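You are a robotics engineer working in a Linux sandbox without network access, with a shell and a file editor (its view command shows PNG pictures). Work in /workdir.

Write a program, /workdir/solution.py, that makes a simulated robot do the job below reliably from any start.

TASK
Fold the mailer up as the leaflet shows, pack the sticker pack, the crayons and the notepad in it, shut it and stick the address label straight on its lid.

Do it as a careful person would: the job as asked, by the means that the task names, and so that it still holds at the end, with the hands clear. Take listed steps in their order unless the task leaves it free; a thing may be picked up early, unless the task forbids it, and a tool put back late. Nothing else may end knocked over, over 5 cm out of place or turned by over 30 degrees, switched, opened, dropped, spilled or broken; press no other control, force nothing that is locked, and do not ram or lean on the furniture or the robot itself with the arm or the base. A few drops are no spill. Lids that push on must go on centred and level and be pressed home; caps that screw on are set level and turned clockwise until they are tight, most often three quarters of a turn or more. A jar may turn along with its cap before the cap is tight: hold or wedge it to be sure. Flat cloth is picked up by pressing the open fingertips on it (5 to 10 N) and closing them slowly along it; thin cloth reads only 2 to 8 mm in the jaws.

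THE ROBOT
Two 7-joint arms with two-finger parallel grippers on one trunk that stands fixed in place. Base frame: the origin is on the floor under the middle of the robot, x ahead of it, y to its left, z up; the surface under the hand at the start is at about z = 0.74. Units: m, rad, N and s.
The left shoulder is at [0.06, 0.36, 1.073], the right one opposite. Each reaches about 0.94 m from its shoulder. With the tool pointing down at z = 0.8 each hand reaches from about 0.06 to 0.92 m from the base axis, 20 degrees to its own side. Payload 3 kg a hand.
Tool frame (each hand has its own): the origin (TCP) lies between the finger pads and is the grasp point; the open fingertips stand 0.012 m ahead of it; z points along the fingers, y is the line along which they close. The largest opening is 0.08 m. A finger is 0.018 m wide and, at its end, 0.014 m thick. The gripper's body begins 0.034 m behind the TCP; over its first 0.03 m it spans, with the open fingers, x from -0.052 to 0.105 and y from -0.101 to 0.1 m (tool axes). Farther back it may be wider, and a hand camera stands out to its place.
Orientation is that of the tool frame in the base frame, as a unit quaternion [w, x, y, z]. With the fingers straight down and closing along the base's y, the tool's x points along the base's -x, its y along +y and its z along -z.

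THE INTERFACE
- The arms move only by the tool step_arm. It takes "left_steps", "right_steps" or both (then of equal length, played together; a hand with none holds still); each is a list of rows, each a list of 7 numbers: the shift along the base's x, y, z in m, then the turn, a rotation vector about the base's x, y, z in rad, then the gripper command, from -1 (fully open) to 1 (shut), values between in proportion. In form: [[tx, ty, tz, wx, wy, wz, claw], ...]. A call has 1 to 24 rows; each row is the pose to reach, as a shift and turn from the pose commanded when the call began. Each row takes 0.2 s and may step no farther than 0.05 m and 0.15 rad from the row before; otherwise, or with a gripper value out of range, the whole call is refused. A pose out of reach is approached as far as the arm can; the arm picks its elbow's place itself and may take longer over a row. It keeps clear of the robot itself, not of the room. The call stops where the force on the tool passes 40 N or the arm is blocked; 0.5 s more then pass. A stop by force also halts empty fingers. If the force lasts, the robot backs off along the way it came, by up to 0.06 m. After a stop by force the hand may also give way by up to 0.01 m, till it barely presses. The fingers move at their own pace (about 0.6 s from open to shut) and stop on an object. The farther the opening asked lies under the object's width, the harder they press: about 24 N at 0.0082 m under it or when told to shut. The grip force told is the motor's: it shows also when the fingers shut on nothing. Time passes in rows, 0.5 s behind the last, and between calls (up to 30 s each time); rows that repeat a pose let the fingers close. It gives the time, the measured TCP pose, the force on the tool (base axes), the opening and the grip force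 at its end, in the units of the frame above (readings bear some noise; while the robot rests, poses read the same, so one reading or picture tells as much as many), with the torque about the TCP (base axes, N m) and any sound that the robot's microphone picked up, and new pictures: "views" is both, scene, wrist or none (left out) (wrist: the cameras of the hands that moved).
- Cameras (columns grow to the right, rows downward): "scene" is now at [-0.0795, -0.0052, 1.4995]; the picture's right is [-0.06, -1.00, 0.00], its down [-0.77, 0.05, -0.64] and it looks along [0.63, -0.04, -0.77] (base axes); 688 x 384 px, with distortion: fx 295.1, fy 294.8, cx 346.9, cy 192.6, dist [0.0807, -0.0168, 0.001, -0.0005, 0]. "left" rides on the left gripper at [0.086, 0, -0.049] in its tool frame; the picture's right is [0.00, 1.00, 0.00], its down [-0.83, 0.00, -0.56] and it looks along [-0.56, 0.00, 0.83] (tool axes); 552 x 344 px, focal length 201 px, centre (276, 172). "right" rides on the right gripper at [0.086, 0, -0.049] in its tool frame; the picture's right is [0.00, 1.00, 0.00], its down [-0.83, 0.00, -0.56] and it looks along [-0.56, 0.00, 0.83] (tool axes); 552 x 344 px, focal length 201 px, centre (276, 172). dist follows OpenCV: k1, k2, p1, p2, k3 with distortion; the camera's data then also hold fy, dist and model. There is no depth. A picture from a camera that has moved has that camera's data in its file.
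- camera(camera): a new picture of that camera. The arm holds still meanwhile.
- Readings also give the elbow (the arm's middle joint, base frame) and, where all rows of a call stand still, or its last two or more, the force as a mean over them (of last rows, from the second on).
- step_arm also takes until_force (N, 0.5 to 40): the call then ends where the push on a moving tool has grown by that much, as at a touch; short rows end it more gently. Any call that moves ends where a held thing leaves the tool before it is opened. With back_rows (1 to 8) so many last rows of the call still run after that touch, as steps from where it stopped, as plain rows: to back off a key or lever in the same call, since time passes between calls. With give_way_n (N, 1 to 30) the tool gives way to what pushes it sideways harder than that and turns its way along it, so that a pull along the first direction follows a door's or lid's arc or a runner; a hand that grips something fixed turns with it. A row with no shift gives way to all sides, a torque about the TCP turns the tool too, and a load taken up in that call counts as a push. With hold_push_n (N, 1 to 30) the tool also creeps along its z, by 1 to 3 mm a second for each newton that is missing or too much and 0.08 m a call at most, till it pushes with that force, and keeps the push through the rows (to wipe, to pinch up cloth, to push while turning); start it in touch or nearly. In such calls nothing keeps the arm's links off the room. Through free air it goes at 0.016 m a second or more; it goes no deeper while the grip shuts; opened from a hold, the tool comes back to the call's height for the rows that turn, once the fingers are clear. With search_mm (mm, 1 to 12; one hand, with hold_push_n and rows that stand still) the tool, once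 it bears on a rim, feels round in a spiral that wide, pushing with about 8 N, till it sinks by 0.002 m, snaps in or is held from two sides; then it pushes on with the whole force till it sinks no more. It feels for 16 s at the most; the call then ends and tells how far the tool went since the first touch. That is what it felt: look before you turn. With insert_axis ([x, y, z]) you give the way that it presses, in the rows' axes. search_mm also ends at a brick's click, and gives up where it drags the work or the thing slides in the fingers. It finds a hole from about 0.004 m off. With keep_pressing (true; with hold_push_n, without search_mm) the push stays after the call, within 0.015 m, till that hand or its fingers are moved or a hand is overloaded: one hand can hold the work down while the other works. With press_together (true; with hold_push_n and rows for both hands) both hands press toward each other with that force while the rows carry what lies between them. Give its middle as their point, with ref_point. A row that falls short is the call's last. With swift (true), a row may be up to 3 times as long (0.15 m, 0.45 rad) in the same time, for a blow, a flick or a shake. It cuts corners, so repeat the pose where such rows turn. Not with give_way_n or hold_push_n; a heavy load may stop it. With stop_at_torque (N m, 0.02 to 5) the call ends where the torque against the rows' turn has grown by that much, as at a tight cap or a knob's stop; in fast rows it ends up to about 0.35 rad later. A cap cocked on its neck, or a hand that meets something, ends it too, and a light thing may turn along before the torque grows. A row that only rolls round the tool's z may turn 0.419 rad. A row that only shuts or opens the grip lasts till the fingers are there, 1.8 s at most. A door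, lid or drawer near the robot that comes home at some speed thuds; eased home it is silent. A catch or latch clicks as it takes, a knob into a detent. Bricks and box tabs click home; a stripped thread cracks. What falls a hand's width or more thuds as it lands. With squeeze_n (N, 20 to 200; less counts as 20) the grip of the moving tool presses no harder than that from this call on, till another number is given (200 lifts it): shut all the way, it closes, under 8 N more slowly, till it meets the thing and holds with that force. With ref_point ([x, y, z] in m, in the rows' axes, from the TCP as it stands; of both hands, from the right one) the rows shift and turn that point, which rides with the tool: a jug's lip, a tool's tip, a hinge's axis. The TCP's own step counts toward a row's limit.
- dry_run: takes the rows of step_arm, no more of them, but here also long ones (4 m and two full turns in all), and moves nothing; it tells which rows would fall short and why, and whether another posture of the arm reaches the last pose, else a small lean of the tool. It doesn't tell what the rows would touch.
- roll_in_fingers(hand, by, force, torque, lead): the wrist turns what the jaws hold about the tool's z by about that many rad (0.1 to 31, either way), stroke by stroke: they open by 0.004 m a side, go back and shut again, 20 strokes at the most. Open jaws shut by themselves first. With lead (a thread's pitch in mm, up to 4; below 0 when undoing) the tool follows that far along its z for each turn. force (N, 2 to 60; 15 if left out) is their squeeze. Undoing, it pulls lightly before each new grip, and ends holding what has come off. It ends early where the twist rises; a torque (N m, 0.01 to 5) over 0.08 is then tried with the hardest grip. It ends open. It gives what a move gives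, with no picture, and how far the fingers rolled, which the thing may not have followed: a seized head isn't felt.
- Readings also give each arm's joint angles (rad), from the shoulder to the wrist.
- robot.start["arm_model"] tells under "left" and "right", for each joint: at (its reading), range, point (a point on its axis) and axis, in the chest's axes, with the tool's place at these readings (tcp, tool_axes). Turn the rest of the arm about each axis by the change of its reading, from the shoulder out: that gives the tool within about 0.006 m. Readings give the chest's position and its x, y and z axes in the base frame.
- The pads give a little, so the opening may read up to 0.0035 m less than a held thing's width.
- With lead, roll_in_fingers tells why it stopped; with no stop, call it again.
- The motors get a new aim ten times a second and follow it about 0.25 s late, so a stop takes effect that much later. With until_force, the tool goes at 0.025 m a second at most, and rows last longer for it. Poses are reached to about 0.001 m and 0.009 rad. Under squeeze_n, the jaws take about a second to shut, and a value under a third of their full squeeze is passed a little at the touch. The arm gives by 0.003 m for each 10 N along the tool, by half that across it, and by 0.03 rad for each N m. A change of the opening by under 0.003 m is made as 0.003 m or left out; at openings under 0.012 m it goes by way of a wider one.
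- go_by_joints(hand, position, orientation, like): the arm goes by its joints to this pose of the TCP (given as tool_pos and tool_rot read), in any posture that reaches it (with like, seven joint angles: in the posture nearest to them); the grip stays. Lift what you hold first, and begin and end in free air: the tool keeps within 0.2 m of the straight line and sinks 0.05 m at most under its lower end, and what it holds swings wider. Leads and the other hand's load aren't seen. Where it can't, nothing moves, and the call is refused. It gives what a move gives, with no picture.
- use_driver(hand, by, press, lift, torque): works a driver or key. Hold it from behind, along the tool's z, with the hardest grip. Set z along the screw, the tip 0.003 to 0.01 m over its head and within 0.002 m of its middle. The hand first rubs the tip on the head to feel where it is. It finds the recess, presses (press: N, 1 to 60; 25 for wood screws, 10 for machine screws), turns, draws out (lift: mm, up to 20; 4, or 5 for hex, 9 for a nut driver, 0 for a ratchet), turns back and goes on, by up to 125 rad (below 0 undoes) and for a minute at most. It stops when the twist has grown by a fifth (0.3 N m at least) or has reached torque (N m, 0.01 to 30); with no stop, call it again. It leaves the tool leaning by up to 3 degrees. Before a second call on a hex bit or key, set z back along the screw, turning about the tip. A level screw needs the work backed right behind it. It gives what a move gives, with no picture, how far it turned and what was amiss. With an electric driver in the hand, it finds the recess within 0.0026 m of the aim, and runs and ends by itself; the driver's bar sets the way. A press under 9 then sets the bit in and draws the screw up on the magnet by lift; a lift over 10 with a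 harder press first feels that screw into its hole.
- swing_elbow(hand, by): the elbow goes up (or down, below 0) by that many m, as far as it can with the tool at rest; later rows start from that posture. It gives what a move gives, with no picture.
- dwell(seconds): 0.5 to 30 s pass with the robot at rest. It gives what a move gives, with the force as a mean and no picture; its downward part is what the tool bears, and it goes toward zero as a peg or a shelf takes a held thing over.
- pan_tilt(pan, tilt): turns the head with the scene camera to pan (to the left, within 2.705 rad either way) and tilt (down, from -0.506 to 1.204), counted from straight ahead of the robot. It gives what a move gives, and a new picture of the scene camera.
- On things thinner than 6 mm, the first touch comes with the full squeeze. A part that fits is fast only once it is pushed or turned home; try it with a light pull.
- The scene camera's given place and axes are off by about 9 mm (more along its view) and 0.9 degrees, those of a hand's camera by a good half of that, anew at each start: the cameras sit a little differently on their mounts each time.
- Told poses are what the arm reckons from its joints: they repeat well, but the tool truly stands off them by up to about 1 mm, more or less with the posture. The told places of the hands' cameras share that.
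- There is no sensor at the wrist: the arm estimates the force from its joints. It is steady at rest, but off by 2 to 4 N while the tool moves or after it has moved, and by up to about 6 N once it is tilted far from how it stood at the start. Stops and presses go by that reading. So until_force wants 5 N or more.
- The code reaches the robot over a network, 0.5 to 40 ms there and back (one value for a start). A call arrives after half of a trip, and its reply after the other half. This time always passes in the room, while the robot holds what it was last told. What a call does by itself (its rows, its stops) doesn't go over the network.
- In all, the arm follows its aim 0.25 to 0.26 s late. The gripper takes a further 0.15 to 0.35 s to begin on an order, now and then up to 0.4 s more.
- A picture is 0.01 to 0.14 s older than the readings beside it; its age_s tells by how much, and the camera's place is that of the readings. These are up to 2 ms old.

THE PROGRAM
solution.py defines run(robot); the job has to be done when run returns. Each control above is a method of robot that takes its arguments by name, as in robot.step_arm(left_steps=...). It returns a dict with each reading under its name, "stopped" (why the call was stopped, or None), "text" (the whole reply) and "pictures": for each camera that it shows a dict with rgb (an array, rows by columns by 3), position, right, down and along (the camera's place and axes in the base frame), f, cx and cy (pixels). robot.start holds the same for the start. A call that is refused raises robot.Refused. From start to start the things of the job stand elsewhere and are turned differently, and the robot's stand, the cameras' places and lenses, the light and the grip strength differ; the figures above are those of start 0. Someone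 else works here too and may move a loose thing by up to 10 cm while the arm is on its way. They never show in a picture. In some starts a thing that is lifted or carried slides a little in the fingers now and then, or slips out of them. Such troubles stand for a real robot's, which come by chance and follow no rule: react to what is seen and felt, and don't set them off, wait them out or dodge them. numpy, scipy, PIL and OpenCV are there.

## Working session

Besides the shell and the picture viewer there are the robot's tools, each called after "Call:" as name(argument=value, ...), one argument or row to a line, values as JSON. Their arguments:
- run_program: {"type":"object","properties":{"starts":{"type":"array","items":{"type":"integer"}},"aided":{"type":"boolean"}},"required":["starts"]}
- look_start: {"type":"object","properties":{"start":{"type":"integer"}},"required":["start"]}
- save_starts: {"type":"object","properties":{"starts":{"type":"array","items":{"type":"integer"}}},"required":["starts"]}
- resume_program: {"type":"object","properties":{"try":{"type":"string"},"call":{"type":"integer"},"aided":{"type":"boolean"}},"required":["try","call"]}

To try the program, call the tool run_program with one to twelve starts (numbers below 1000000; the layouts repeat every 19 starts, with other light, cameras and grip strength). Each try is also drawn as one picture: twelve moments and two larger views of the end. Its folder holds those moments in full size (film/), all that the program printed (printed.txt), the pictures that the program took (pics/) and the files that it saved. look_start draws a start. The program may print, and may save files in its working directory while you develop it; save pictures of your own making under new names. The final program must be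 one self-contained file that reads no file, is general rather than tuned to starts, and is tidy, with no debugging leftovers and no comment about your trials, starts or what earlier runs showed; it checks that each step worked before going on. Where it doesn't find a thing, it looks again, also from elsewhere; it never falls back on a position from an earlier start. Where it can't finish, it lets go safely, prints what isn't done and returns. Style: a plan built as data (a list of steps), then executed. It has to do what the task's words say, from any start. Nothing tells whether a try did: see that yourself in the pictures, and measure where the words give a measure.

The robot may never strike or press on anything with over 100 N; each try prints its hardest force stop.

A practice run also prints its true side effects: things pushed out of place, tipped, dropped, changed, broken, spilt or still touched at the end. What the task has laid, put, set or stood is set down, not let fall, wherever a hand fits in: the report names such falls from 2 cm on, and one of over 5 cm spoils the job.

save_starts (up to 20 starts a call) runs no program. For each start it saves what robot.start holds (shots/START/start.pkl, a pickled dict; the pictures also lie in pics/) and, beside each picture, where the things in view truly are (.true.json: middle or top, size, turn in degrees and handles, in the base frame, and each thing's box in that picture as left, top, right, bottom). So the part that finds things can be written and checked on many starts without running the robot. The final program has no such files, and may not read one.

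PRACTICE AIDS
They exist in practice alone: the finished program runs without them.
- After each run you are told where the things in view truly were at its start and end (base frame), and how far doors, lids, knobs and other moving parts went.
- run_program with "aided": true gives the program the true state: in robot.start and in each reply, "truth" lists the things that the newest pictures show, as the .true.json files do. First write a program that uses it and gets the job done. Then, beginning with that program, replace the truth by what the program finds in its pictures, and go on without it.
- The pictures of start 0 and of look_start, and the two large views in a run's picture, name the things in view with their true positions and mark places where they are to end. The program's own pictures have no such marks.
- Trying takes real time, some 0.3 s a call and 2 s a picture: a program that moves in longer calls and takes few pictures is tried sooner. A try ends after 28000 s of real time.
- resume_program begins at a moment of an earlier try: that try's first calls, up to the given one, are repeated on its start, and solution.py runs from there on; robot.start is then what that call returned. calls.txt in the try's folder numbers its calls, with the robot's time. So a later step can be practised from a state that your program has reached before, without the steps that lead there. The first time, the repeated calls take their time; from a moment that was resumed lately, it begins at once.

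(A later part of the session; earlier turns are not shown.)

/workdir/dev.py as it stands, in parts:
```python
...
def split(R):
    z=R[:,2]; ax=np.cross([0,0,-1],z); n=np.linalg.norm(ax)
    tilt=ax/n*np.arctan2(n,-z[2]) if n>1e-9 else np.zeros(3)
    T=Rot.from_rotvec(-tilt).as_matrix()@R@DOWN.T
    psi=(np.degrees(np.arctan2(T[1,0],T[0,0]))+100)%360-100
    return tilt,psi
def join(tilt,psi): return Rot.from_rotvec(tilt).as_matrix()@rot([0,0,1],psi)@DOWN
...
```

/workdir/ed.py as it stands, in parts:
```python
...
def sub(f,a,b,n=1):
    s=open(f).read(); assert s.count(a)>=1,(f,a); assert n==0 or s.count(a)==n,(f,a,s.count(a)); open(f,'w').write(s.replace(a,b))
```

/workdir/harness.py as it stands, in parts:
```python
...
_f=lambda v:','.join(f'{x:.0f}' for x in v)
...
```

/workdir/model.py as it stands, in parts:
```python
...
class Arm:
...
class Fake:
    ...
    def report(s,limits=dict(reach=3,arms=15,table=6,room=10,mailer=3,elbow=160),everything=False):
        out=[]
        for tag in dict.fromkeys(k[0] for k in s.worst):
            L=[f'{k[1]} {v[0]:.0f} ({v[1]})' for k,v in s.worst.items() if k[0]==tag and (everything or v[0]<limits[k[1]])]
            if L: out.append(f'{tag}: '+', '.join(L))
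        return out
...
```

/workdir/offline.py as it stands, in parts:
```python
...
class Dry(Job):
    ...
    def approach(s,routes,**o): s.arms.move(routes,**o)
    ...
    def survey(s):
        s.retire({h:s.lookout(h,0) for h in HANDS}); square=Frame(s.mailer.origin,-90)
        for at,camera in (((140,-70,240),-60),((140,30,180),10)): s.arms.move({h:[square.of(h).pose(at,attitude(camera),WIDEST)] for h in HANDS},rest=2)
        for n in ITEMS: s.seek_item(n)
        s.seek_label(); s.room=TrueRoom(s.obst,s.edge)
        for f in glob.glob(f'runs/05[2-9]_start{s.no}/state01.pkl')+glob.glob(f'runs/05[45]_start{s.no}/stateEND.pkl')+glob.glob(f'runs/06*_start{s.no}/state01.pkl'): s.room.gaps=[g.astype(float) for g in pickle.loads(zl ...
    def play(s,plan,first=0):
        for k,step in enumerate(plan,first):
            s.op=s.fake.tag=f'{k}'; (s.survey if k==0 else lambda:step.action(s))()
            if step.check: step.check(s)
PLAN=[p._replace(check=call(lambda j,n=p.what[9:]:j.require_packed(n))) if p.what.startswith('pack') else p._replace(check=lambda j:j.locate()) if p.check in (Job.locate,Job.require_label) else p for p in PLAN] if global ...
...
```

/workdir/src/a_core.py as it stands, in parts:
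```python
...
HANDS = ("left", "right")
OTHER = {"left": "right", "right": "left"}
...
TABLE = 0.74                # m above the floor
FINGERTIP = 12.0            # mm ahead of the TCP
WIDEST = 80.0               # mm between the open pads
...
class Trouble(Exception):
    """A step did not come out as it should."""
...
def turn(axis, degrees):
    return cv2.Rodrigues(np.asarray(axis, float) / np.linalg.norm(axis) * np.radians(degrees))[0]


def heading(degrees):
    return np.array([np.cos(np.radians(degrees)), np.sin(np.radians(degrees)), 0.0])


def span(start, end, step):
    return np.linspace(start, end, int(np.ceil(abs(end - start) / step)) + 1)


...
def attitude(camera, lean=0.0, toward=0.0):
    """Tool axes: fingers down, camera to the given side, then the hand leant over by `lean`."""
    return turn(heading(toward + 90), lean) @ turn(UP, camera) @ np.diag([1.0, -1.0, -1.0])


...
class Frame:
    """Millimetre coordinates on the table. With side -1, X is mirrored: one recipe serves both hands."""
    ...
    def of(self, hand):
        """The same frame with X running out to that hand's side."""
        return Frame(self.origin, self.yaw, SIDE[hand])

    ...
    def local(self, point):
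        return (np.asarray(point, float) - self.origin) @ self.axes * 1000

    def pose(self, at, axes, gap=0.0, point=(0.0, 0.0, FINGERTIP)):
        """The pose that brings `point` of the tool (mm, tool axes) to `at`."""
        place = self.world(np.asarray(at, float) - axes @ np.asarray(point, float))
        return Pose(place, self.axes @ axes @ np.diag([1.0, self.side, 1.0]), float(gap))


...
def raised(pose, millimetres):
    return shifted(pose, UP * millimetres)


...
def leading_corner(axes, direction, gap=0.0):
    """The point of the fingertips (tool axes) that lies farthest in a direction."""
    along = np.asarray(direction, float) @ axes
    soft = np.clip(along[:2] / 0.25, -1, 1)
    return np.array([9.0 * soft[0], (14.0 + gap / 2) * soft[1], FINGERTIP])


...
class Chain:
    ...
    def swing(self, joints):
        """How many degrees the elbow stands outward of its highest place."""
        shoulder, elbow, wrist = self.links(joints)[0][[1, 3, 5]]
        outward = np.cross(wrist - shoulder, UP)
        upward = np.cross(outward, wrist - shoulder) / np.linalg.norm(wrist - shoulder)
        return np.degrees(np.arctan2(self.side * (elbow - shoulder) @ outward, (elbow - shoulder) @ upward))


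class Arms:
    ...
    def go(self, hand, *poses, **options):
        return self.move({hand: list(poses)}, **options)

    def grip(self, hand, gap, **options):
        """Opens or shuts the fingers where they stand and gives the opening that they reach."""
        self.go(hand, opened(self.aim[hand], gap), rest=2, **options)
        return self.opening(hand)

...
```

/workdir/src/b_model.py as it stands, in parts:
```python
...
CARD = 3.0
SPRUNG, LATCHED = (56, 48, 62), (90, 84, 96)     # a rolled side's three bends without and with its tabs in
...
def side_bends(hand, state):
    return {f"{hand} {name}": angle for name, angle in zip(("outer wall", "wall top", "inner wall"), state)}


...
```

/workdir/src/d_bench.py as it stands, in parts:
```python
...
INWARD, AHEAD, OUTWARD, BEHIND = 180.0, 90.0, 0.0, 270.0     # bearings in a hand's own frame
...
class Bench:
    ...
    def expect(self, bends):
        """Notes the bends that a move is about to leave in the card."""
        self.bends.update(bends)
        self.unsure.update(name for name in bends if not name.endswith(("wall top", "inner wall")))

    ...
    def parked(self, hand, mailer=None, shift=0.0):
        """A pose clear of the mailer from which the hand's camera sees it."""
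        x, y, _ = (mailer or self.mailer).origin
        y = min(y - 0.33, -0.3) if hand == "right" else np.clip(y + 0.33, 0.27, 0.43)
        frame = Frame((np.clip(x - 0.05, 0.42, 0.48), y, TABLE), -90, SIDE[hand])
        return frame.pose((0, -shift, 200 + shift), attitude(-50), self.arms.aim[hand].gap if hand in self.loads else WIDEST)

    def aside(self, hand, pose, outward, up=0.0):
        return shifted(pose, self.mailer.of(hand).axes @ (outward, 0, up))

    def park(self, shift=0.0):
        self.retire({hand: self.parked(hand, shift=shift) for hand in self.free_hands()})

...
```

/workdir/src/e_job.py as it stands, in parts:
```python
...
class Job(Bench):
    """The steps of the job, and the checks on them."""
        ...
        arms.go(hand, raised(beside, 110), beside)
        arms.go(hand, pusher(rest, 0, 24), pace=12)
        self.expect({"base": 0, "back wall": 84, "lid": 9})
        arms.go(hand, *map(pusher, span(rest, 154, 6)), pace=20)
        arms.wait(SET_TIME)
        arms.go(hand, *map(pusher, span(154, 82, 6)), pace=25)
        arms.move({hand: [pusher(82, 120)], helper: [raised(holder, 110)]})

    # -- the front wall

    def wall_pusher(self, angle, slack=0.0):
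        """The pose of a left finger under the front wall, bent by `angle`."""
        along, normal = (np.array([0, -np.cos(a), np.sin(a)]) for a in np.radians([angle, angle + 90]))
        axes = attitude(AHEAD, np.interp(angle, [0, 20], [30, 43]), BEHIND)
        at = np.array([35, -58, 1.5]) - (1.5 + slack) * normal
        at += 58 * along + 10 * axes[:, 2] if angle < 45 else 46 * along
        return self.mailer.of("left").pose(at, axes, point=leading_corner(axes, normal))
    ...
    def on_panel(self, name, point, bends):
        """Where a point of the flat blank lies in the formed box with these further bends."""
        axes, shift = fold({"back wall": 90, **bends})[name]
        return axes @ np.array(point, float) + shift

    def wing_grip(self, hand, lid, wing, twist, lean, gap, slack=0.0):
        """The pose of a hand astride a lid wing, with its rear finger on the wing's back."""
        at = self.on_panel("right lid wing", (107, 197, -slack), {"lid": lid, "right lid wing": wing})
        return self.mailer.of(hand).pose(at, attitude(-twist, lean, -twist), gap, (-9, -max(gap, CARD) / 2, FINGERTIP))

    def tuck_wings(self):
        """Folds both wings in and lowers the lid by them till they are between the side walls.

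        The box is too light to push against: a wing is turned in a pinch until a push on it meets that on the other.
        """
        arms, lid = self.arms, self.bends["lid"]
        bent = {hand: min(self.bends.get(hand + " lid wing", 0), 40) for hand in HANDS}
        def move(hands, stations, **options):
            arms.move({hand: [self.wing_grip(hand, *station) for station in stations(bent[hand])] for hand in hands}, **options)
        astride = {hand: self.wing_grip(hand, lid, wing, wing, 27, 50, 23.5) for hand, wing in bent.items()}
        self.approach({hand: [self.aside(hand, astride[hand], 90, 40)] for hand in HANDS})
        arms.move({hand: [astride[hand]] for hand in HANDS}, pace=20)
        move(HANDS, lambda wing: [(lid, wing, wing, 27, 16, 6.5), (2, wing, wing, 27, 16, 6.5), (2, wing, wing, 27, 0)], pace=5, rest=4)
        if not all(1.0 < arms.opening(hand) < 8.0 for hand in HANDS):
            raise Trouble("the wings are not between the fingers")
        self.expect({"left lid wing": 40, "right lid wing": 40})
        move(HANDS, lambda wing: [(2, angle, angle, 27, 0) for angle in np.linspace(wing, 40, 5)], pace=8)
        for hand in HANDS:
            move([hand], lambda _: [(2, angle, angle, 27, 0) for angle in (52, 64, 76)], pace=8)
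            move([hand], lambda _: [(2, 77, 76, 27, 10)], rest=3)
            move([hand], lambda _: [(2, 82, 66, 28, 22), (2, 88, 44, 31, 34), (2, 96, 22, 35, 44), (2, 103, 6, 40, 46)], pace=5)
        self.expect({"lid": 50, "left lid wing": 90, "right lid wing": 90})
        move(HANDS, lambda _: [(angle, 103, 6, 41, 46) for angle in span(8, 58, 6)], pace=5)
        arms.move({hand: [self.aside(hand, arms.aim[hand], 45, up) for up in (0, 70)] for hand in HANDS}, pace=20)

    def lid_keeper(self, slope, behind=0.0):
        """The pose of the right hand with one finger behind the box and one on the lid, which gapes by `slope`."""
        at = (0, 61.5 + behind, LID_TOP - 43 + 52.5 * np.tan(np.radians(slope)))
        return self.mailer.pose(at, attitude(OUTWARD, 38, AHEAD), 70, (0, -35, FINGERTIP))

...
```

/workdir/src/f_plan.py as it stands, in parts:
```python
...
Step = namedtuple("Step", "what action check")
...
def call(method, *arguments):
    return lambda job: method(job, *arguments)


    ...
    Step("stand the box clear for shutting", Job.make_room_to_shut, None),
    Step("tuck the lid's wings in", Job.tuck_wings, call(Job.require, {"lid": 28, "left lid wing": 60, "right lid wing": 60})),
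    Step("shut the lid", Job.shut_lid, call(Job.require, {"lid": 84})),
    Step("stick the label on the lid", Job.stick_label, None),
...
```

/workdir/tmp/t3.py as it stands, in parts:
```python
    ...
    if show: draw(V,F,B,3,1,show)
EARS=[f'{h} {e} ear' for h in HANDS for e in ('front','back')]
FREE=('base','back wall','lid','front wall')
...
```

View /workdir/tmp/a.png

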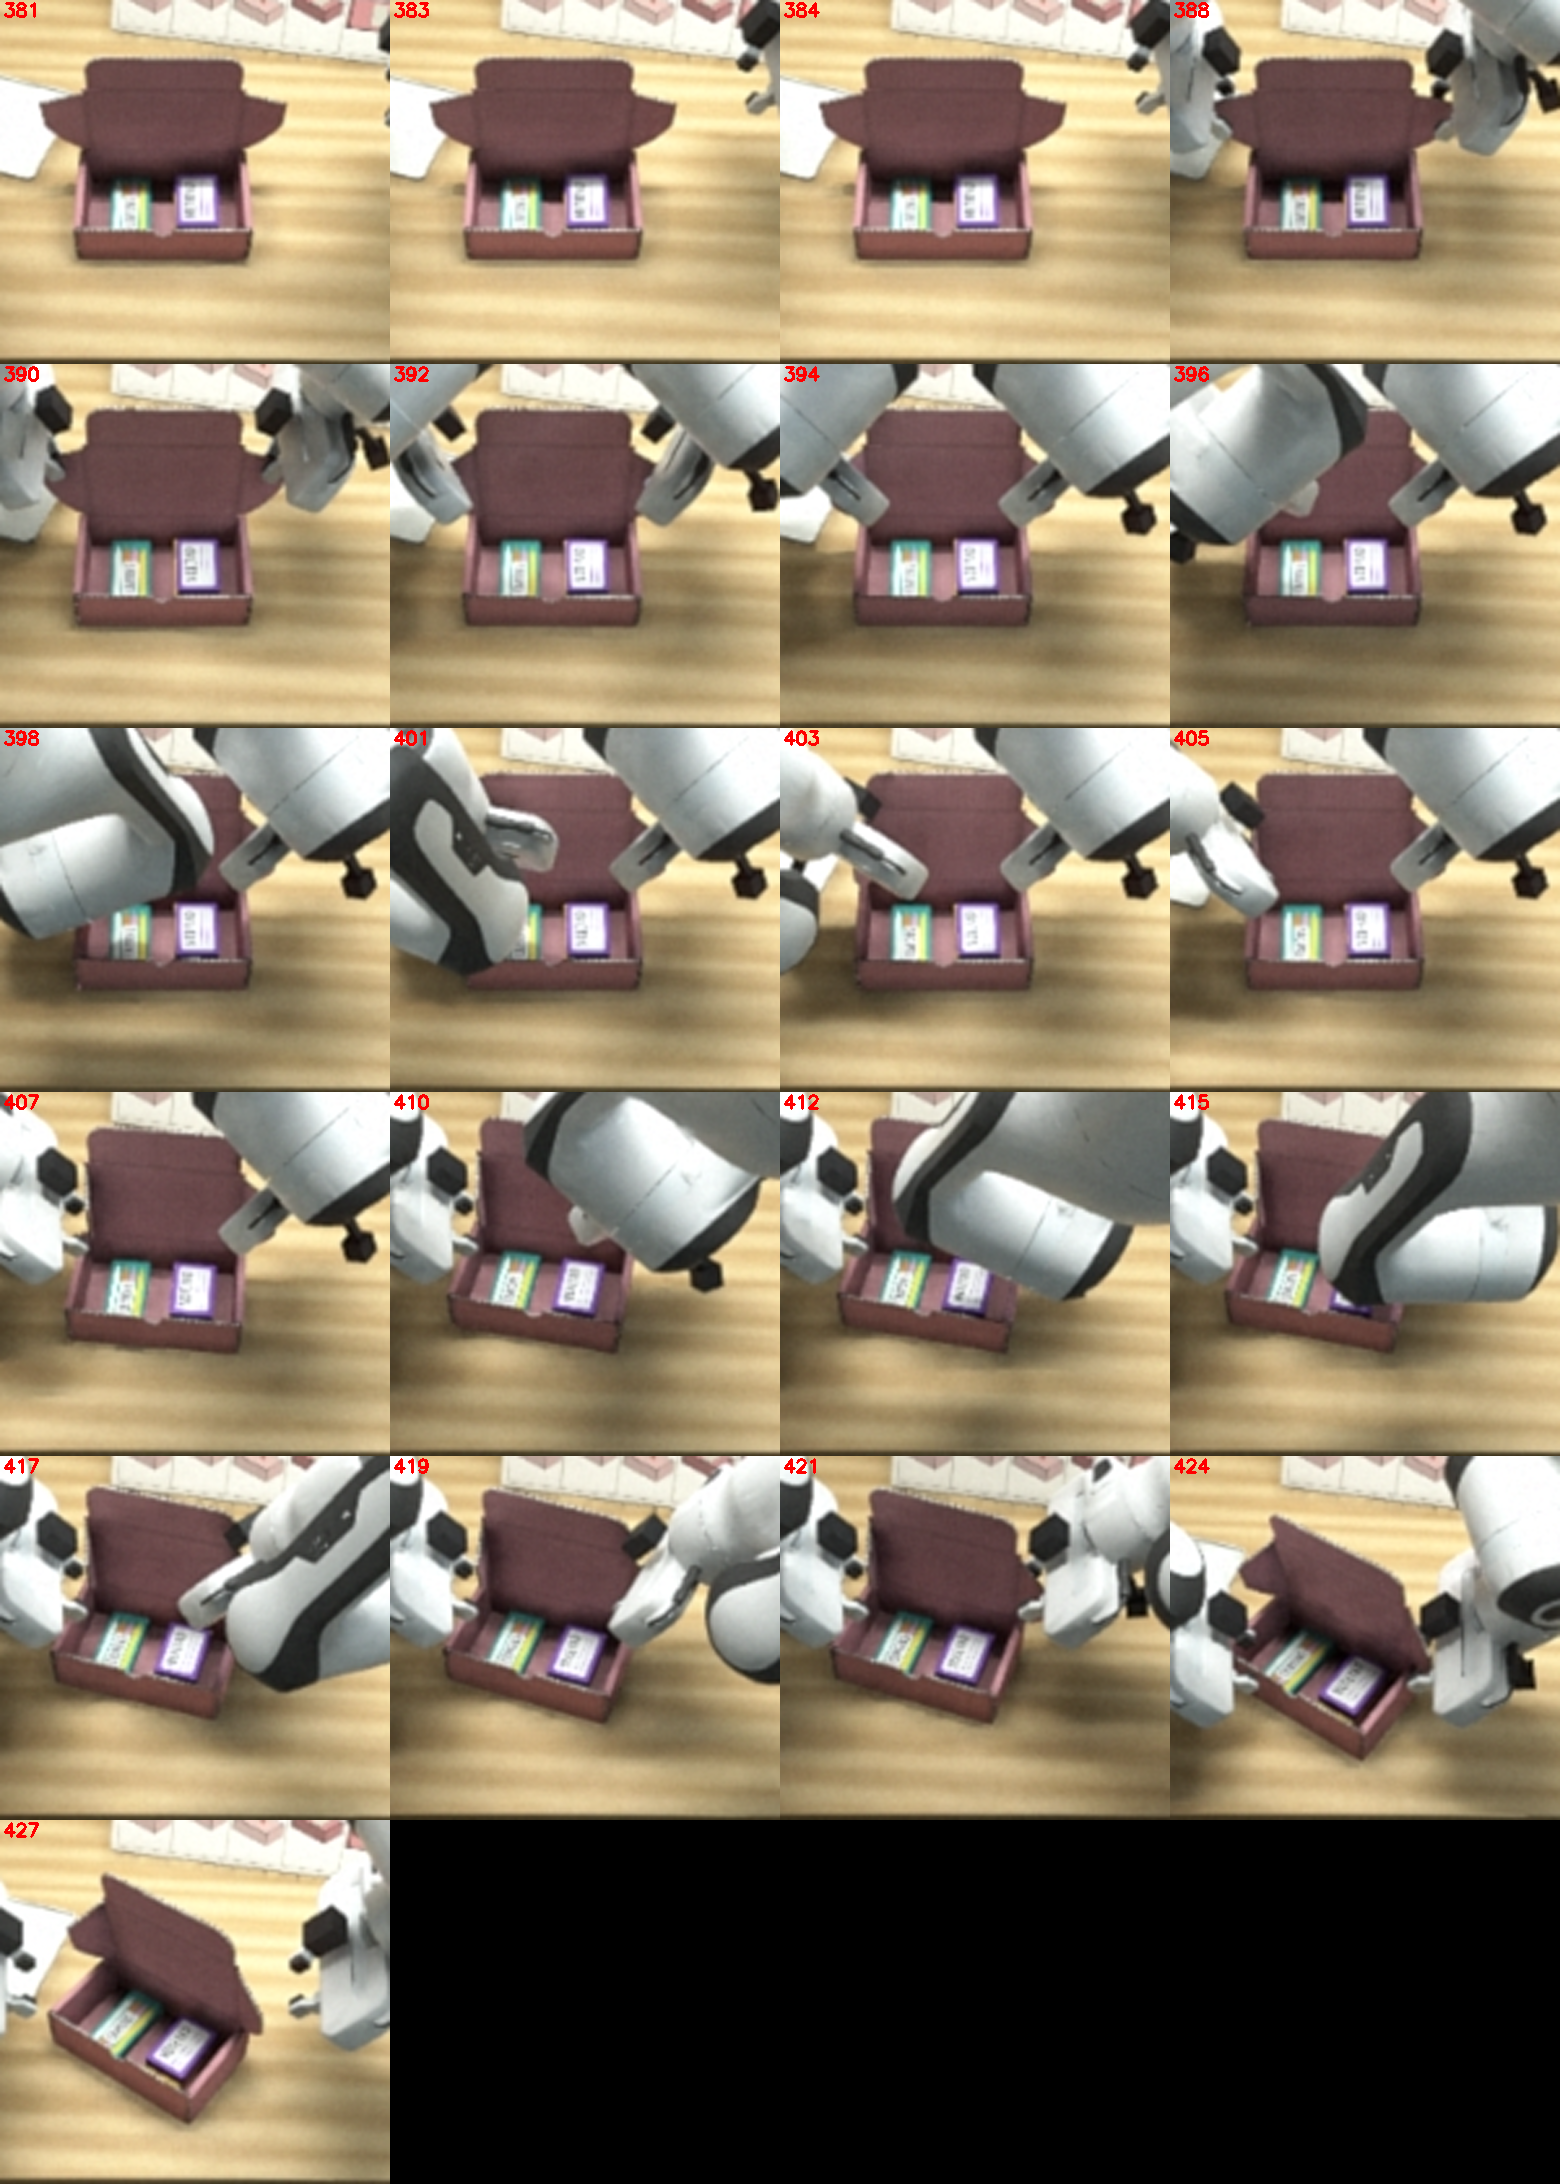

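```bash
cd /workdir && cat offline.py; cat tmp/t.py tmp/tr.py tmp/all.sh ed.py; sed -n 1,200p model.py
```

```text
import sys,json,glob,pickle,zlib; sys.path.insert(0,'/workdir')
import model
exec(''.join(open(f).read() for f in ['src/a_core.py','src/b_model.py']+sorted(glob.glob('src/[c-f]_*.py'))))
EDGE=[.29,.44,.29,.34,.29,.24,.34,.34,.34,.29,.34,.34,.34,.39,.29,.24,.29,.29,.39]
WALL=[.72,.82,.78,.77,.71,.64,.72,.69,.65,.73,.69,.68,.66,.86,.75,.64,.68,.66,.71]
def layout(s):
    T={t['name']:t for f in glob.glob(f'shots/{s}/pics/*.true.json') for t in json.load(open(f))['things']}
    st,lb=T['sticker pack'],T['address label']
    tray=('tray',np.array([*st['centre'][:2],.751]),turn(UP,st['yaw']),np.array([.08,.12,.011]))
    R=turn(UP,lb['yaw']); fd=('feeder',np.array([*lb['centre'][:2],.7775])+R[:,1]*.029,R,np.array([.06,.072,.0385]))
    leaf=('leaflet',np.array([EDGE[s]+.47,-.05,.89]),np.eye(3),np.array([.03,.25,.15]))
    wall=('wall',np.array([.3,WALL[s]+.05,1.]),np.eye(3),np.array([2,.05,1.]))
    return T,[tray,fd,leaf,wall]
def panel_boxes(frame,bends):
    out=[]; P=fold(bends)
    for n,p in PANELS.items():
        A,b=P[n]; L=[(p.outline.min(0),p.outline.max(0))]; g=np.sign(p.pivot[0])
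        if 'wing' in n: L=[((87,165),(136,210)),((87,143),(122,218)),((87,125),(104,226))]
        if 'ear' in n: e=np.sign(p.pivot[1]); L=[((95,62*e),(150,102*e)),((95,62*e),(130,114*e))]
        for lo,hi in L:
            lo,hi=(np.array(v,float)*(g if len(L)>1 else 1,1) for v in (lo,hi))
            out.append(('m '+n,frame.world(A@np.array([*(lo+hi)/2,1.5])+b),frame.axes@A,np.array([*abs(hi-lo)/2,1.5])/1000))
    return out
class TrueRoom(Room):
    def __init__(s,obst,edge):
        cells=s.CORNER+s.CELL*np.stack(np.mgrid[:230,:400],-1); occ=[]
        for n,c,R,h in obst[:3]: occ.append((np.abs((cells-c[:2])@R[:2,:2])<h[:2]).all(-1))
        s.gaps=[1000*s.CELL*(distance_transform_edt(~o)-distance_transform_edt(o)) for o in (occ[0]|occ[1]|occ[2],occ[1]|occ[2],occ[2])]
class Dry(Job):
    def __init__(s,start):
        s.no=start; s.T,obst=layout(start); s.fake=model.Fake(start,obst); s.fake.edge=EDGE[start]; s.obst=obst
        Job.__init__(s,s.fake); s.fake.chains=s.arms.chains; s.edge=EDGE[start]; m=s.T['mailer']; s.mailer=Frame([*m['centre'][:2],.74],m['yaw'])
        s.hide=(); s.fake.extra=lambda:[b for b in panel_boxes(s.mailer,s.bends) if b[0][2:] not in s.hide]; s.places=[]; s.op=''
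        for name in ('slide','take_hold','carry','let_go','fold_back_ear','fold_front_ear','raise_side','square_back_wall','roll_side','pick_item','locate'):
            def wrapped(*a,_f=getattr(s,name),_n=name,**k):
                old=s.fake.tag; s.fake.tag=s.op+'>'+_n
                if _n in('slide','carry'): s.places.append(f'{a[0].origin[0]:.2f},{a[0].origin[1]:.2f},{wrap(a[0].yaw+90):.0f}'); extra=s.fake.extra; s.fake.extra=None
                r=_f(*a,**k); s.fake.tag=old
                if _n in('slide','carry'): s.fake.extra=extra
                if _n=='slide': s.mailer=a[0]
                if _n=='fold_back_ear' and s.bends['back wall']<86: s.bends['back wall']=72
                return r
            setattr(s,name,wrapped)
    def look(s,*c): return []
    def approach(s,routes,**o): s.arms.move(routes,**o)
    def locate(s,*g): s.park()
    def seek_item(s,name,views=()): t=s.T[name]; s.items[name]=Frame([*t['centre'][:2],t['centre'][2]+t['size'][2]/2],t['yaw']-90)
    def seek_label(s,views=()): t=s.T['address label']; s.label=Frame(t['centre'],t['yaw'])
    def require_packed(s,name): s.arms.go("left", s.item_grip(s.mailer, (-260, -50, 120), WIDEST)); s.locate()
    def require_label(s): s.locate()
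    def survey(s):
        s.retire({h:s.lookout(h,0) for h in HANDS}); square=Frame(s.mailer.origin,-90)
        for at,camera in (((140,-70,240),-60),((140,30,180),10)): s.arms.move({h:[square.of(h).pose(at,attitude(camera),WIDEST)] for h in HANDS},rest=2)
        for n in ITEMS: s.seek_item(n)
        s.seek_label(); s.room=TrueRoom(s.obst,s.edge)
        for f in glob.glob(f'runs/05[2-9]_start{s.no}/state01.pkl')+glob.glob(f'runs/05[45]_start{s.no}/stateEND.pkl')+glob.glob(f'runs/06*_start{s.no}/state01.pkl'): s.room.gaps=[g.astype(float) for g in pickle.loads(zlib.decompress(open(f,'rb').read()))['gaps']]
    def play(s,plan,first=0):
        for k,step in enumerate(plan,first):
            s.op=s.fake.tag=f'{k}'; (s.survey if k==0 else lambda:step.action(s))()
            if step.check: step.check(s)
PLAN=[p._replace(check=call(lambda j,n=p.what[9:]:j.require_packed(n))) if p.what.startswith('pack') else p._replace(check=lambda j:j.locate()) if p.check in (Job.locate,Job.require_label) else p for p in PLAN] if globals().get('DRY') else PLAN
def swung(pose,deg,h='right'):
    """joints for pose with the elbow swung outward by about deg"""
    a=model.Arm(h); q,e=a.ik(pose.place,pose.axes,np.array(ELBOWS_UP),100)
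    def ang(q):
        P=a.fk(q)[2]; u=P[4]-P[1]; u/=np.linalg.norm(u); up=UP-u*u[2]; up/=np.linalg.norm(up); out=np.cross(u,up)*SIDE[h]
        return np.degrees(np.arctan2((P[3]-P[1])@out,(P[3]-P[1])@up))
    for i in range(400):
        d=deg-ang(q)
        if abs(d)<.5: break
        t,T,P,A=a.fk(q); J=np.vstack([np.cross(A,t-P).T,A.T]); n=np.linalg.svd(J)[2][-1]
        n*=np.sign((ang(q+1e-3*n)-ang(q))*d); q,e=a.ik(pose.place,pose.axes,q+n*min(.05,abs(d)/100),3)
    return q,a.fk(q)[2][3]
DRY=1
exec(open('offline.py').read())
import time
for s in map(int,sys.argv[1:]):
    d=Dry(s); t0=time.time()
    def g(_f=d.fake.go_by_joints,d=d,**k):
        t=d.fake.tag; d.fake.tag=t+'>J'; r=_f(**k); d.fake.tag=t; return r
    d.fake.go_by_joints=g
    try: d.play(PLAN)
    except Trouble as t: print('TROUBLE',d.fake.tag,t)
    print('==',s,f'edge {d.edge} sim {d.fake.t:.0f}s real {time.time()-t0:.0f}s',' | '.join(d.places))
    for k,v in list(d.fake.worst.items()):
        if k[0].endswith('>J') and k[1] in('mailer','room','arms','table'): d.fake.worst[k]=(v[0]-20,v[1]); continue
        if 'finger/tray' in v[1] or ('cap/m tuck' in v[1] and v[0]>-10) or (k[1]=='mailer' and (v[0]>-2 or k[0] in ('3','13','14'))) or (k[1]=='room' and 'finger/feeder' in v[1] and k[0]=='15'): del d.fake.worst[k]
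    print('\n'.join('   '+l for l in d.fake.report(dict(reach=-1,arms=-3,table=4,room=4,mailer=0,elbow=110))))
DRY=1
exec(open('offline.py').read())
s,pre,hand=int(sys.argv[1]),sys.argv[2].split(','),sys.argv[3]
d=Dry(s); f=d.fake
for name in ('step_arm','go_by_joints','swing_elbow'):
    def w(_f=getattr(f,name),_n=name,**k):
        q0=f.arm[hand].q.copy(); r=_f(**k)
        if f.tag.split('>')[0] in pre and np.abs(q0-f.arm[hand].q).max()>.02:
            print(f.tag,_n[:4],np.round(f.arm[hand].q,1),f'sw {f.chains[hand].swing(f.arm[hand].q):.0f} ey {r[hand+"_elbow"][1]:.2f}',np.round(d.mailer.local(f.p[hand])))
        return r
    setattr(f,name,w)
d.play(PLAN[:max(map(int,pre))+1])
cd /workdir; (python3 tmp/t.py 0 1 2 3 4 5 6 7 8 > tmp/o_a.txt 2>&1 & python3 tmp/t.py 9 10 11 12 13 14 15 16 17 18 > tmp/o_b.txt 2>&1; wait); cat tmp/o_a.txt tmp/o_b.txt
A,B,C,D,E,F=('src/'+n for n in('a_core.py','b_model.py','c_eyes.py','d_bench.py','e_job.py','f_plan.py'))
def sub(f,a,b,n=1):
    s=open(f).read(); assert s.count(a)>=1,(f,a); assert n==0 or s.count(a)==n,(f,a,s.count(a)); open(f,'w').write(s.replace(a,b))
"""Offline stand-in for the robot: kinematics and clearances only."""
import numpy as np, pickle
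from scipy.spatial.transform import Rotation as Rot
START=pickle.load(open('/workdir/shots/0/start.pkl','rb'))
CH=np.array([0,0,1.073])
def rodr(a,t):
    K=np.array([[0,-a[2],a[1]],[a[2],0,-a[0]],[-a[1],a[0],0]]); return np.eye(3)+np.sin(t)*K+(1-np.cos(t))*K@K
class Arm:
    def __init__(s,h):
        m=START['arm_model'][h]; s.h=h
        s.q0=np.array(m['at']); s.lim=np.array(m['range']); s.P=np.array(m['point'])+CH
        s.A=np.array(m['axis']); s.A/=np.linalg.norm(s.A,axis=1)[:,None]
        s.t=np.array(m['tcp'])+CH; s.T=Rot.from_matrix(np.array(m['tool_axes']).T).as_matrix(); s.q=s.q0.copy()
    def fk(s,q):
        R=np.eye(3); d=np.zeros(3); P=[];A=[]
        for i in range(7):
            p=R@s.P[i]+d; a=R@s.A[i]; P.append(p);A.append(a)
            Q=rodr(a,q[i]-s.q0[i]); R=Q@R; d=Q@(d-p)+p
        return R@s.t+d,R@s.T,np.array(P),np.array(A)
    def ik(s,p,R,q=None,n=40):
        q=(s.q if q is None else q).copy()
        for it in range(n):
            t,T,P,A=s.fk(q); e=np.r_[p-t,0.3*Rot.from_matrix(R@T.T).as_rotvec()]
            J=np.vstack([np.cross(A,t-P).T,0.3*A.T])
            lo=q-s.lim[:,0]; hi=s.lim[:,1]-q
            push=np.clip(0.25-lo,0,1)-np.clip(0.25-hi,0,1)
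            if np.linalg.norm(e)<2e-4 and it>=3: break
            w=np.ones(7)
            for k in range(3):
                Jw=J*w; Ji=Jw.T@np.linalg.inv(Jw@Jw.T+1e-5*np.eye(6))
                dq=w*(Ji@e)+(w*((np.eye(7)-Ji@Jw)@(push*0.4)) if it<6 else 0)
                bad=((q+dq<s.lim[:,0])|(q+dq>s.lim[:,1]))&(w>0)&(np.minimum(lo,hi)<1e-3)
                if not bad.any(): break
                w[bad]=0
            m=np.abs(dq).max()
            q=np.clip(q+dq*min(1,0.25/max(m,1e-9)),s.lim[:,0],s.lim[:,1])
        t,T,P,A=s.fk(q)
        return q,np.linalg.norm(np.r_[p-t,0.3*Rot.from_matrix(R@T.T).as_rotvec()])
    def capsules(s):
        t,T,P,A=s.fk(s.q); z=T[:,2]; tip=t+0.012*z
        y5=A[5]*(1 if s.h=='right' else -1); w=P[4]; f=A[4]*np.sign(A[4]@(w-P[3]))
        e5=w-0.384*f; j7=tip-0.219*z
        return [('upper',P[0],P[2],.075),('elbow',P[3]-.06*A[3],P[3]+.06*A[3],.062),('fore',e5,w-.22*f,.062),
                ('bar',w-.2*f+.04*y5,w+.09*y5,.04),('cap',w+.07*y5,w,.05),('l6',w,j7,.048),('j7',tip-.19*z,tip-.258*z,.045),('l7',tip-.155*z,tip-.16*z,.05)]
def hand_boxes(w):
    """(name, centre, half) in the tool frame, m"""
    B=[('slab',(0,0,-46),(20,104,12)),('slab',(0,0,-88),(30,104,30)),('box',(-40,0,-73),(12,17,23)),('cam',(97,0,-73),(20,21,22)),('strut',(42,0,-98),(14,6,8)),('strut',(68,0,-86),(14,6,8))]
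    for g in (1,-1): B+=[('finger',(0,g*(w/2+7),2),(9,7,10)),('finger',(0,g*(w/2+12),-21),(9,12,13))]
    return [(n,np.array(c)/1000,np.array(h)/1000) for n,c,h in B]
def box_points(c,h):
    g=[np.linspace(-a,a,max(2,int(2*a/0.012)+1)) for a in h]
    P=np.stack(np.meshgrid(*g,indexing='ij'),-1).reshape(-1,3); return c+P[(np.abs(np.abs(P)-h)<1e-9).sum(1)>=1]
_cache={}
def hand_points(w):
    k=int(round(w/4))*4
    if k not in _cache:
        L=[(n,box_points(c,h)) for n,c,h in hand_boxes(k)]
        _cache[k]=(np.vstack([p for n,p in L]),np.concatenate([[n]*len(p) for n,p in L]))
    return _cache[k]
def sd_box(P,c,h):
    d=np.abs(P-c)-h; return np.linalg.norm(np.maximum(d,0),axis=-1)+np.minimum(d.max(-1),0)
def sd_cap(P,a,b,r):
    u=b-a; t=np.clip((P-a)@u/(u@u),0,1); return np.linalg.norm(P-a-t[:,None]*u,axis=1)-r
class Fake:
    class Refused(Exception): pass
    def __init__(s,start=0,obstacles=()):
        st=pickle.load(open(f'/workdir/shots/{start}/start.pkl','rb')); s.start=st
        s.arm={h:Arm(h) for h in ('left','right')}; s.w={h:80 for h in s.arm}; s.p={};s.R={}
        for h,a in s.arm.items():
            a.q=np.array(st[h+'_joint angles']); s.p[h],s.R[h]=a.fk(a.q)[:2]
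        s.obst=list(obstacles)+[('stand',np.array([-.03,0,.64]),np.eye(3),np.array([.2,.6,.1]))]
        s.t=0; s.worst={}; s.tag=''; s.extra=None; s.trace=[]
    def cloud(s,h):
        P,n=hand_points(s.w[h]); P=P@s.R[h].T+s.p[h]; r=np.zeros(len(P)); caps=s.arm[h].capsules()
        C=np.vstack([np.linspace(a,b,6) for _,a,b,_ in caps])
        return np.vstack([P,C]),np.r_[r,np.repeat([c[3] for c in caps],6)],np.r_[n,np.repeat([c[0] for c in caps],6)],caps
    def note(s,kind,v,what):
        k=(s.tag,kind)
        if k not in s.worst or v<s.worst[k][0]: s.worst[k]=(v,what)
    def check(s,moved):
        C={h:s.cloud(h) for h in s.arm}
        P,r,n,_=C['left']; Q=(P-s.p['right'])@s.R['right']
        for name,d in [(m,sd_box(Q,c,h)) for m,c,h in hand_boxes(s.w['right'])]+[(m,sd_cap(P,a,b,q)) for m,a,b,q in C['right'][3]]:
            i=np.argmin(d-r); s.note('arms',1000*(d-r)[i],f'{n[i]}/{name}')
        for h in moved:
            P,r,n,_=C[h]; body=n!='finger'
            on=P[:,0]>s.edge; z=np.where(on&body,P[:,2]-r-.74,1); i=np.argmin(z); s.note('table',1000*z[i],f'{h[0]} {n[i]}')
            for name,c,R,half in s.obst+(s.extra() if s.extra else []):
                d=sd_box((P-c)@R,0,half)-r
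                if name.startswith('m ') and not s.tag.endswith('>J'): d=np.where(body,d,1)
                if name=='stand': d=np.where((n=='upper'),1,d)
                i=np.argmin(d); s.note('mailer' if name.startswith('m ') else 'room',1000*d[i],f'{h[0]} {n[i]}/{name}')
    edge=0.24
    def reply(s):
        r={'stopped':None,'text':'','time':round(s.t,1),'pictures':{}}
        for h in s.arm:
            r[h+'_tool_pos']=s.p[h].copy(); r[h+'_tool_rot']=np.roll(Rot.from_matrix(s.R[h]).as_quat(),1)
            r[h+'_wrist_force']=np.zeros(3); r[h+'_opening']=max(3,s.w[h]+(10 if round(s.w[h],3) in(40,36) else 0))/1000; r[h+'_joint angles']=s.arm[h].q.copy(); r[h+'_elbow']=s.arm[h].fk(s.arm[h].q)[2][3]
        return r
    def step_arm(s,left_steps=None,right_steps=None,**k):
        rows={h:r for h,r in (('left',left_steps),('right',right_steps)) if r}; base={h:(s.p[h],s.R[h]) for h in rows}
        for i in range(len(next(iter(rows.values())))):
            change=False
            for h,r in rows.items():
                if i and r[i]==r[i-1]: continue
                change=True
                s.p[h]=base[h][0]+r[i][:3]; s.R[h]=Rot.from_rotvec(r[i][3:6]).as_matrix()@base[h][1]; s.w[h]=(1-r[i][6])*40
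                a=s.arm[h]; a.q,e=a.ik(s.p[h],s.R[h]); m=np.minimum(a.q-a.lim[:,0],a.lim[:,1]-a.q)
                s.note('reach',np.degrees(m.min()) if e<1e-3 else -1000*e,f'{h[0]} j{m.argmin()+1}')
            if change: s.check(rows); s.note('elbow',640-1000*s.arm['left'].fk(s.arm['left'].q)[2][3][1],'')
            s.t+=.2
        s.t+=.5; return {**s.reply(),'text':'heard: click, click' if k.get('squeeze_n')==20 else ''}
    def go_by_joints(s,hand,position,orientation,like=None):
        a=s.arm[hand]; p=np.array(position); R=Rot.from_quat(np.roll(orientation,-1)).as_matrix()
        q,e=a.ik(p,R,np.array(like),200); q0=a.q.copy()
        for t in np.linspace(0,1,14)[1:]:
            a.q=q0+(q-q0)*t; s.p[hand],s.R[hand]=a.fk(a.q)[:2]; s.check([hand])
        s.p[hand],s.R[hand]=p,R; s.t+=3; return s.reply()
    def swing_elbow(s,hand,by):
        a=s.arm[hand]; c=s.chains[hand]
        if abs(c.swing(a.q))>10: a.q=swung(a,c,10*np.sign(c.swing(a.q)))
        s.t+=2; s.swings=getattr(s,'swings',0)+1; return s.reply()
    def dwell(s,seconds): s.t+=seconds; return s.reply()
    def report(s,limits=dict(reach=3,arms=15,table=6,room=10,mailer=3,elbow=160),everything=False):
        out=[]
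        for tag in dict.fromkeys(k[0] for k in s.worst):
            L=[f'{k[1]} {v[0]:.0f} ({v[1]})' for k,v in s.worst.items() if k[0]==tag and (everything or v[0]<limits[k[1]])]
            if L: out.append(f'{tag}: '+', '.join(L))
        return out
def swung(a,c,deg):
    q=a.q.copy(); p,R=a.fk(q)[:2]
    for i in range(200):
        d=deg-c.swing(q)
        if abs(d)<.7: break
        t,T,P,A=a.fk(q); n=np.linalg.svd(np.vstack([np.cross(A,t-P).T,A.T]))[2][-1]
        n*=np.sign((c.swing(q+1e-3*n)-c.swing(q))*d); q2=q+n*.03
        if np.any((q2<a.lim[:,0]+.03)|(q2>a.lim[:,1]-.03)): break
        q=q2
    return a.ik(p,R,q)[0]
```

```bash
cd /workdir && cp src/e_job.py tmp/e_job_057.py && python3 - <<'E'
exec(open('ed.py').read())
s=open(E).read()
a=s.index("    def wing_grip("); b=s.index("    def lid_keeper(")
s=s[:a]+'''    def flap_grip(self, hand, lid, gap=0.0):
        """The pose of a hand that pinches the tuck flap from above, with the lid bent by `lid`."""
        back = max(0.0, lid - 36)
        at = self.on_panel("tuck flap", (20, 258, CARD / 2), {"lid": lid, "tuck flap": -back})
        return self.mailer.of(hand).pose(at, turn((1, 0, 0), lid - back) @ attitude(OUTWARD, 15, OUTWARD), gap)

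    def hold_lid(self, hand):
        """Pinches the tuck flap and leans on it: the box is too light to stay where it is by itself."""
        arms, lid = self.arms, self.bends["lid"]
        astride = self.flap_grip(hand, lid, 50)
        self.approach({hand: [raised(arms.aim[hand], 70), raised(astride, 50)]})
        arms.go(hand, astride, pace=20)
        if not 1.0 < arms.grip(hand, 0) < 8.0:
            raise Trouble("the tuck flap is not between the fingers")
        arms.go(hand, raised(arms.aim[hand], -2.5))

    def wing_pusher(self, hand, angle, slack=0.0):
        """The pose of an open hand whose inner finger is behind a lid wing, bent by `angle`."""
        axes = attitude(BEHIND, np.interp(angle, [40, 150], [24, 38]), np.interp(angle, [20, 150], [0, -70]))
        at = self.on_panel("right lid wing", (125, 192, -slack), {"lid": self.bends["lid"], "right lid wing": angle})
        return self.mailer.of(hand).pose(at, axes, 70, (leading_corner(axes, heading(-angle - 90))[0], 49, FINGERTIP))

    def fold_wing(self, hand):
        arms, helper, pusher = self.arms, OTHER[hand], partial(self.wing_pusher, hand)
        self.hold_lid(helper)
        behind = pusher(min(self.bends.get(hand + " lid wing", 0), 60), 14)
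        arms.go(hand, self.aside(hand, behind, 60, 40), self.aside(hand, behind, 30), behind)
        self.expect({hand + " lid wing": 84})
        arms.go(hand, *map(pusher, span(0, 160, 12)), pace=10, rest=3)
        clear = pusher(72, 12)
        arms.go(hand, *[pusher(angle, 3) for angle in span(160, 80, 15)], clear, self.aside(hand, clear, 60, 30), pace=20)
        arms.go(helper, raised(arms.aim[helper], 2.5))
        arms.grip(helper, 40)
        arms.go(helper, raised(arms.aim[helper], 45), raised(self.parked(helper), 70))

    def lower_lid(self):
        arms = self.arms
        self.hold_lid("left")
        self.expect({"lid": 40})
        arms.go("left", *[self.flap_grip("left", lid) for lid in span(self.bends["lid"] * 0 + 4, 60, 6)], pace=6)

'''+s[b:]
open(E,'w').write(s)
sub(F,'''    Step("tuck the lid's wings in", Job.tuck_wings, call(Job.require, {"lid": 28, "left lid wing": 60, "right lid wing": 60})),
''','''    *[Step(f"fold in the {hand} wing", call(Job.fold_wing, hand), call(Job.require, {hand + " lid wing": 78})) for hand in HANDS],
    Step("lower the lid", Job.lower_lid, None),
''')
E
cat > tmp/s.py <<'E'
# dry run of the late steps only, from a given place: s.py start x y yaw first last
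DRY=1
exec(open('offline.py').read())
first,last=map(int,sys.argv[1:3])
for spec in sys.argv[3:]:
    s,x,y,yaw=map(float,spec.split(','))
    d=Dry(int(s)); d.survey(); d.mailer=Frame((x,y,TABLE),yaw-90)
    d.bends={'back wall':90,'front wall':90,'lid':2,**side_bends('left',LATCHED),**side_bends('right',LATCHED),**{f'{h} {e} ear':90 for h in HANDS for e in('front','back')}}
    if first>14: d.bends.update({'left lid wing':88,'right lid wing':88})
    if first>16: d.bends.update({'lid':90,'tuck flap':90})
    d.park(); d.fake.worst={}; t0=d.fake.t
    # the wing that is being pushed, and the lid that is being lowered, move along
    d.hide=('left lid wing','right lid wing') if first<15 else ('left lid wing','right lid wing','lid','tuck flap')
    try: d.play(PLAN[first:last+1],first)
    except Trouble as t: print('TROUBLE',t)
    print('==',spec,f'{d.fake.t-t0:.0f}s'); print('\n'.join('   '+l for l in d.fake.report(dict(reach=8,arms=25,table=8,room=10,mailer=10,elbow=130))))
E
python3 tmp/s.py 13 14 0,.475,0,0 0,.42,0.05,0 0,.55,-.1,15 0,.42,-.1,-15; python3 tmp/s.py 15 15 0,.475,0,0 0,.42,0.05,0 0,.55,-.1,15 0,.42,-.1,-15
```

```text
== 0,.475,0,0 59s
   13: reach 1 (l j5), mailer 1 (l slab/m tuck flap)
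   14: reach 2 (r j5), mailer 1 (r slab/m tuck flap)
== 0,.42,0.05,0 59s
   13: reach 0 (l j5), mailer 1 (l slab/m tuck flap)
   14: reach 1 (r j5), arms 19 (bar/bar), mailer 1 (r slab/m tuck flap)
== 0,.55,-.1,15 57s
   13: arms 20 (bar/slab), mailer 1 (l slab/m tuck flap)
   14: room -8 (r l7/leaflet), mailer 1 (r slab/m tuck flap)
== 0,.42,-.1,-15 59s
   13: reach 4 (l j5), mailer 0 (l slab/m tuck flap)
   14: reach 0 (r j5), arms 9 (bar/bar), mailer 1 (r slab/m tuck flap)
== 0,.475,0,0 13s

== 0,.42,0.05,0 15s
   15: reach 3 (l j4)
== 0,.55,-.1,15 12s

== 0,.42,-.1,-15 16s
   15: reach 7 (l j6)
```

```bash
cd /workdir && cat > tmp/s1.py <<'E'
DRY=1
exec(open('offline.py').read())
first,last=map(int,sys.argv[1:3]); s,x,y,yaw=map(float,sys.argv[3].split(',')); hand=sys.argv[4]
d=Dry(int(s)); d.survey(); d.mailer=Frame((x,y,TABLE),yaw-90); f=d.fake
d.bends={'back wall':90,'front wall':90,'lid':2,**side_bends('left',LATCHED),**side_bends('right',LATCHED),**{f'{h} {e} ear':90 for h in HANDS for e in('front','back')}}
if first>14: d.bends.update({'left lid wing':88,'right lid wing':88})
if first>16: d.bends.update({'lid':90,'tuck flap':90})
d.park(); d.hide=('left lid wing','right lid wing') if first<15 else ('left lid wing','right lid wing','lid','tuck flap')
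for name in ('step_arm','go_by_joints','swing_elbow'):
    def w(_f=getattr(f,name),_n=name,**k):
        q0=f.arm[hand].q.copy(); f.worst={}; r=_f(**k)
        if np.abs(q0-f.arm[hand].q).max()>.02:
            print(f.tag,_n[:4],np.round(f.arm[hand].q,1),f'sw {f.chains[hand].swing(f.arm[hand].q):.0f} ey {r[hand+"_elbow"][1]:.2f}',np.round(d.mailer.local(f.p[hand])),' '.join(f.report(dict(reach=8,arms=25,table=8,room=10,mailer=10,elbow=130))))
        return r
    setattr(f,name,w)
d.play(PLAN[first:last+1],first)
E
python3 tmp/s1.py 13 13 0,.475,0,0 left; python3 -c "
import model; print(model.Arm('left').lim)"
```

```text
13 step [ 0.1 -0.1  0.   2.6  0.3  0.6 -0.5] sw -0 ey 0.35 [-289.    6.  192.] 
13 step [ 0.1  0.1  0.   2.4  0.6  0.7 -0.4] sw 0 ey 0.34 [-248.   62.  172.] 
13 step [ 0.2  0.3  0.1  2.3  0.8  0.5 -0.4] sw 2 ey 0.32 [-175.   80.  125.] 
13 step [ 0.3  0.2  0.3  2.4  2.1  0.  -1.5] sw 4 ey 0.29 [-129.   13.  122.] 13: mailer 1 (l slab/m tuck flap)
13 step [ 1.4  0.4 -0.7  2.3  2.8  0.1 -2. ] sw -16 ey 0.19 [-101.   30.  127.] 13: reach 1 (l j5)
13 step [ 0.8  0.1 -0.5  2.6  1.2  0.4 -0.8] sw -1 ey 0.32 [-221.   32.  155.] 13: reach 8 (l j5)
13>locate go_b [ 0.1 -0.5 -0.2  2.7 -0.1  0.9 -0.7] sw 6 ey 0.38 [-380.  -50.  262.] 
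13>locate step [ 0.2 -0.4 -0.1  2.8 -0.1  0.7 -0.6] sw 3 ey 0.38 [-330.  -50.  212.] 
[[-2.86234  2.86234]
 [-1.72788  1.72788]
 [-2.86234  2.86234]
 [ 0.10472  3.03687]
 [-2.86234  2.86234]
 [-0.57596  3.12414]
 [-3.64774  2.07694]]
```

```bash
cd /workdir && python3 - <<'E'
exec(open('ed.py').read())
sub(E,"axes = attitude(BEHIND, np.interp(angle, [40, 150], [24, 38]), np.interp(angle, [20, 150], [0, -70]))","axes = attitude(BEHIND, 30, np.interp(angle, [0, 100], [-10, -38]))")
sub(E,"return self.mailer.of(hand).pose(at, axes, 70, (leading_corner(axes, heading(-angle - 90))[0], 49, FINGERTIP))","return self.mailer.of(hand).pose(at, axes, WIDEST, (leading_corner(axes, heading(-angle - 90))[0], WIDEST / 2 + 14, FINGERTIP))")
E
python3 tmp/s1.py 13 13 0,.475,0,0 left;python3 tmp/s.py 13 14 0,.475,0,0 0,.42,0.05,0 0,.55,-.1,15 0,.42,-.1,-15
```

```text
13 step [ 0.1 -0.1  0.   2.7  0.4  0.6 -0.6] sw -0 ey 0.35 [-291.    6.  189.] 
13 step [ 0.2  0.1  0.   2.5  0.8  0.6 -0.6] sw 0 ey 0.34 [-251.   62.  166.] 
13 step [ 0.2  0.3  0.1  2.3  1.1  0.5 -0.7] sw 1 ey 0.32 [-178.   80.  119.] 
13 step [ 0.4  0.3  0.3  2.4  1.7  0.1 -1.1] sw 4 ey 0.28 [-105.   33.  120.] 
13 step [ 0.2  0.1  0.1  2.6  1.3  0.3 -0.9] sw 0 ey 0.33 [-226.   33.  152.] 
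13>locate go_b [ 0.1 -0.5 -0.2  2.7 -0.1  0.9 -0.7] sw 6 ey 0.38 [-380.  -50.  262.] 
13>locate step [ 0.2 -0.4 -0.1  2.8 -0.1  0.7 -0.6] sw 3 ey 0.38 [-330.  -50.  212.] 
== 0,.475,0,0 54s

== 0,.42,0.05,0 54s

== 0,.55,-.1,15 56s
   14: room -5 (r box/leaflet)
== 0,.42,-.1,-15 54s
   14: reach 3 (r j4)
```

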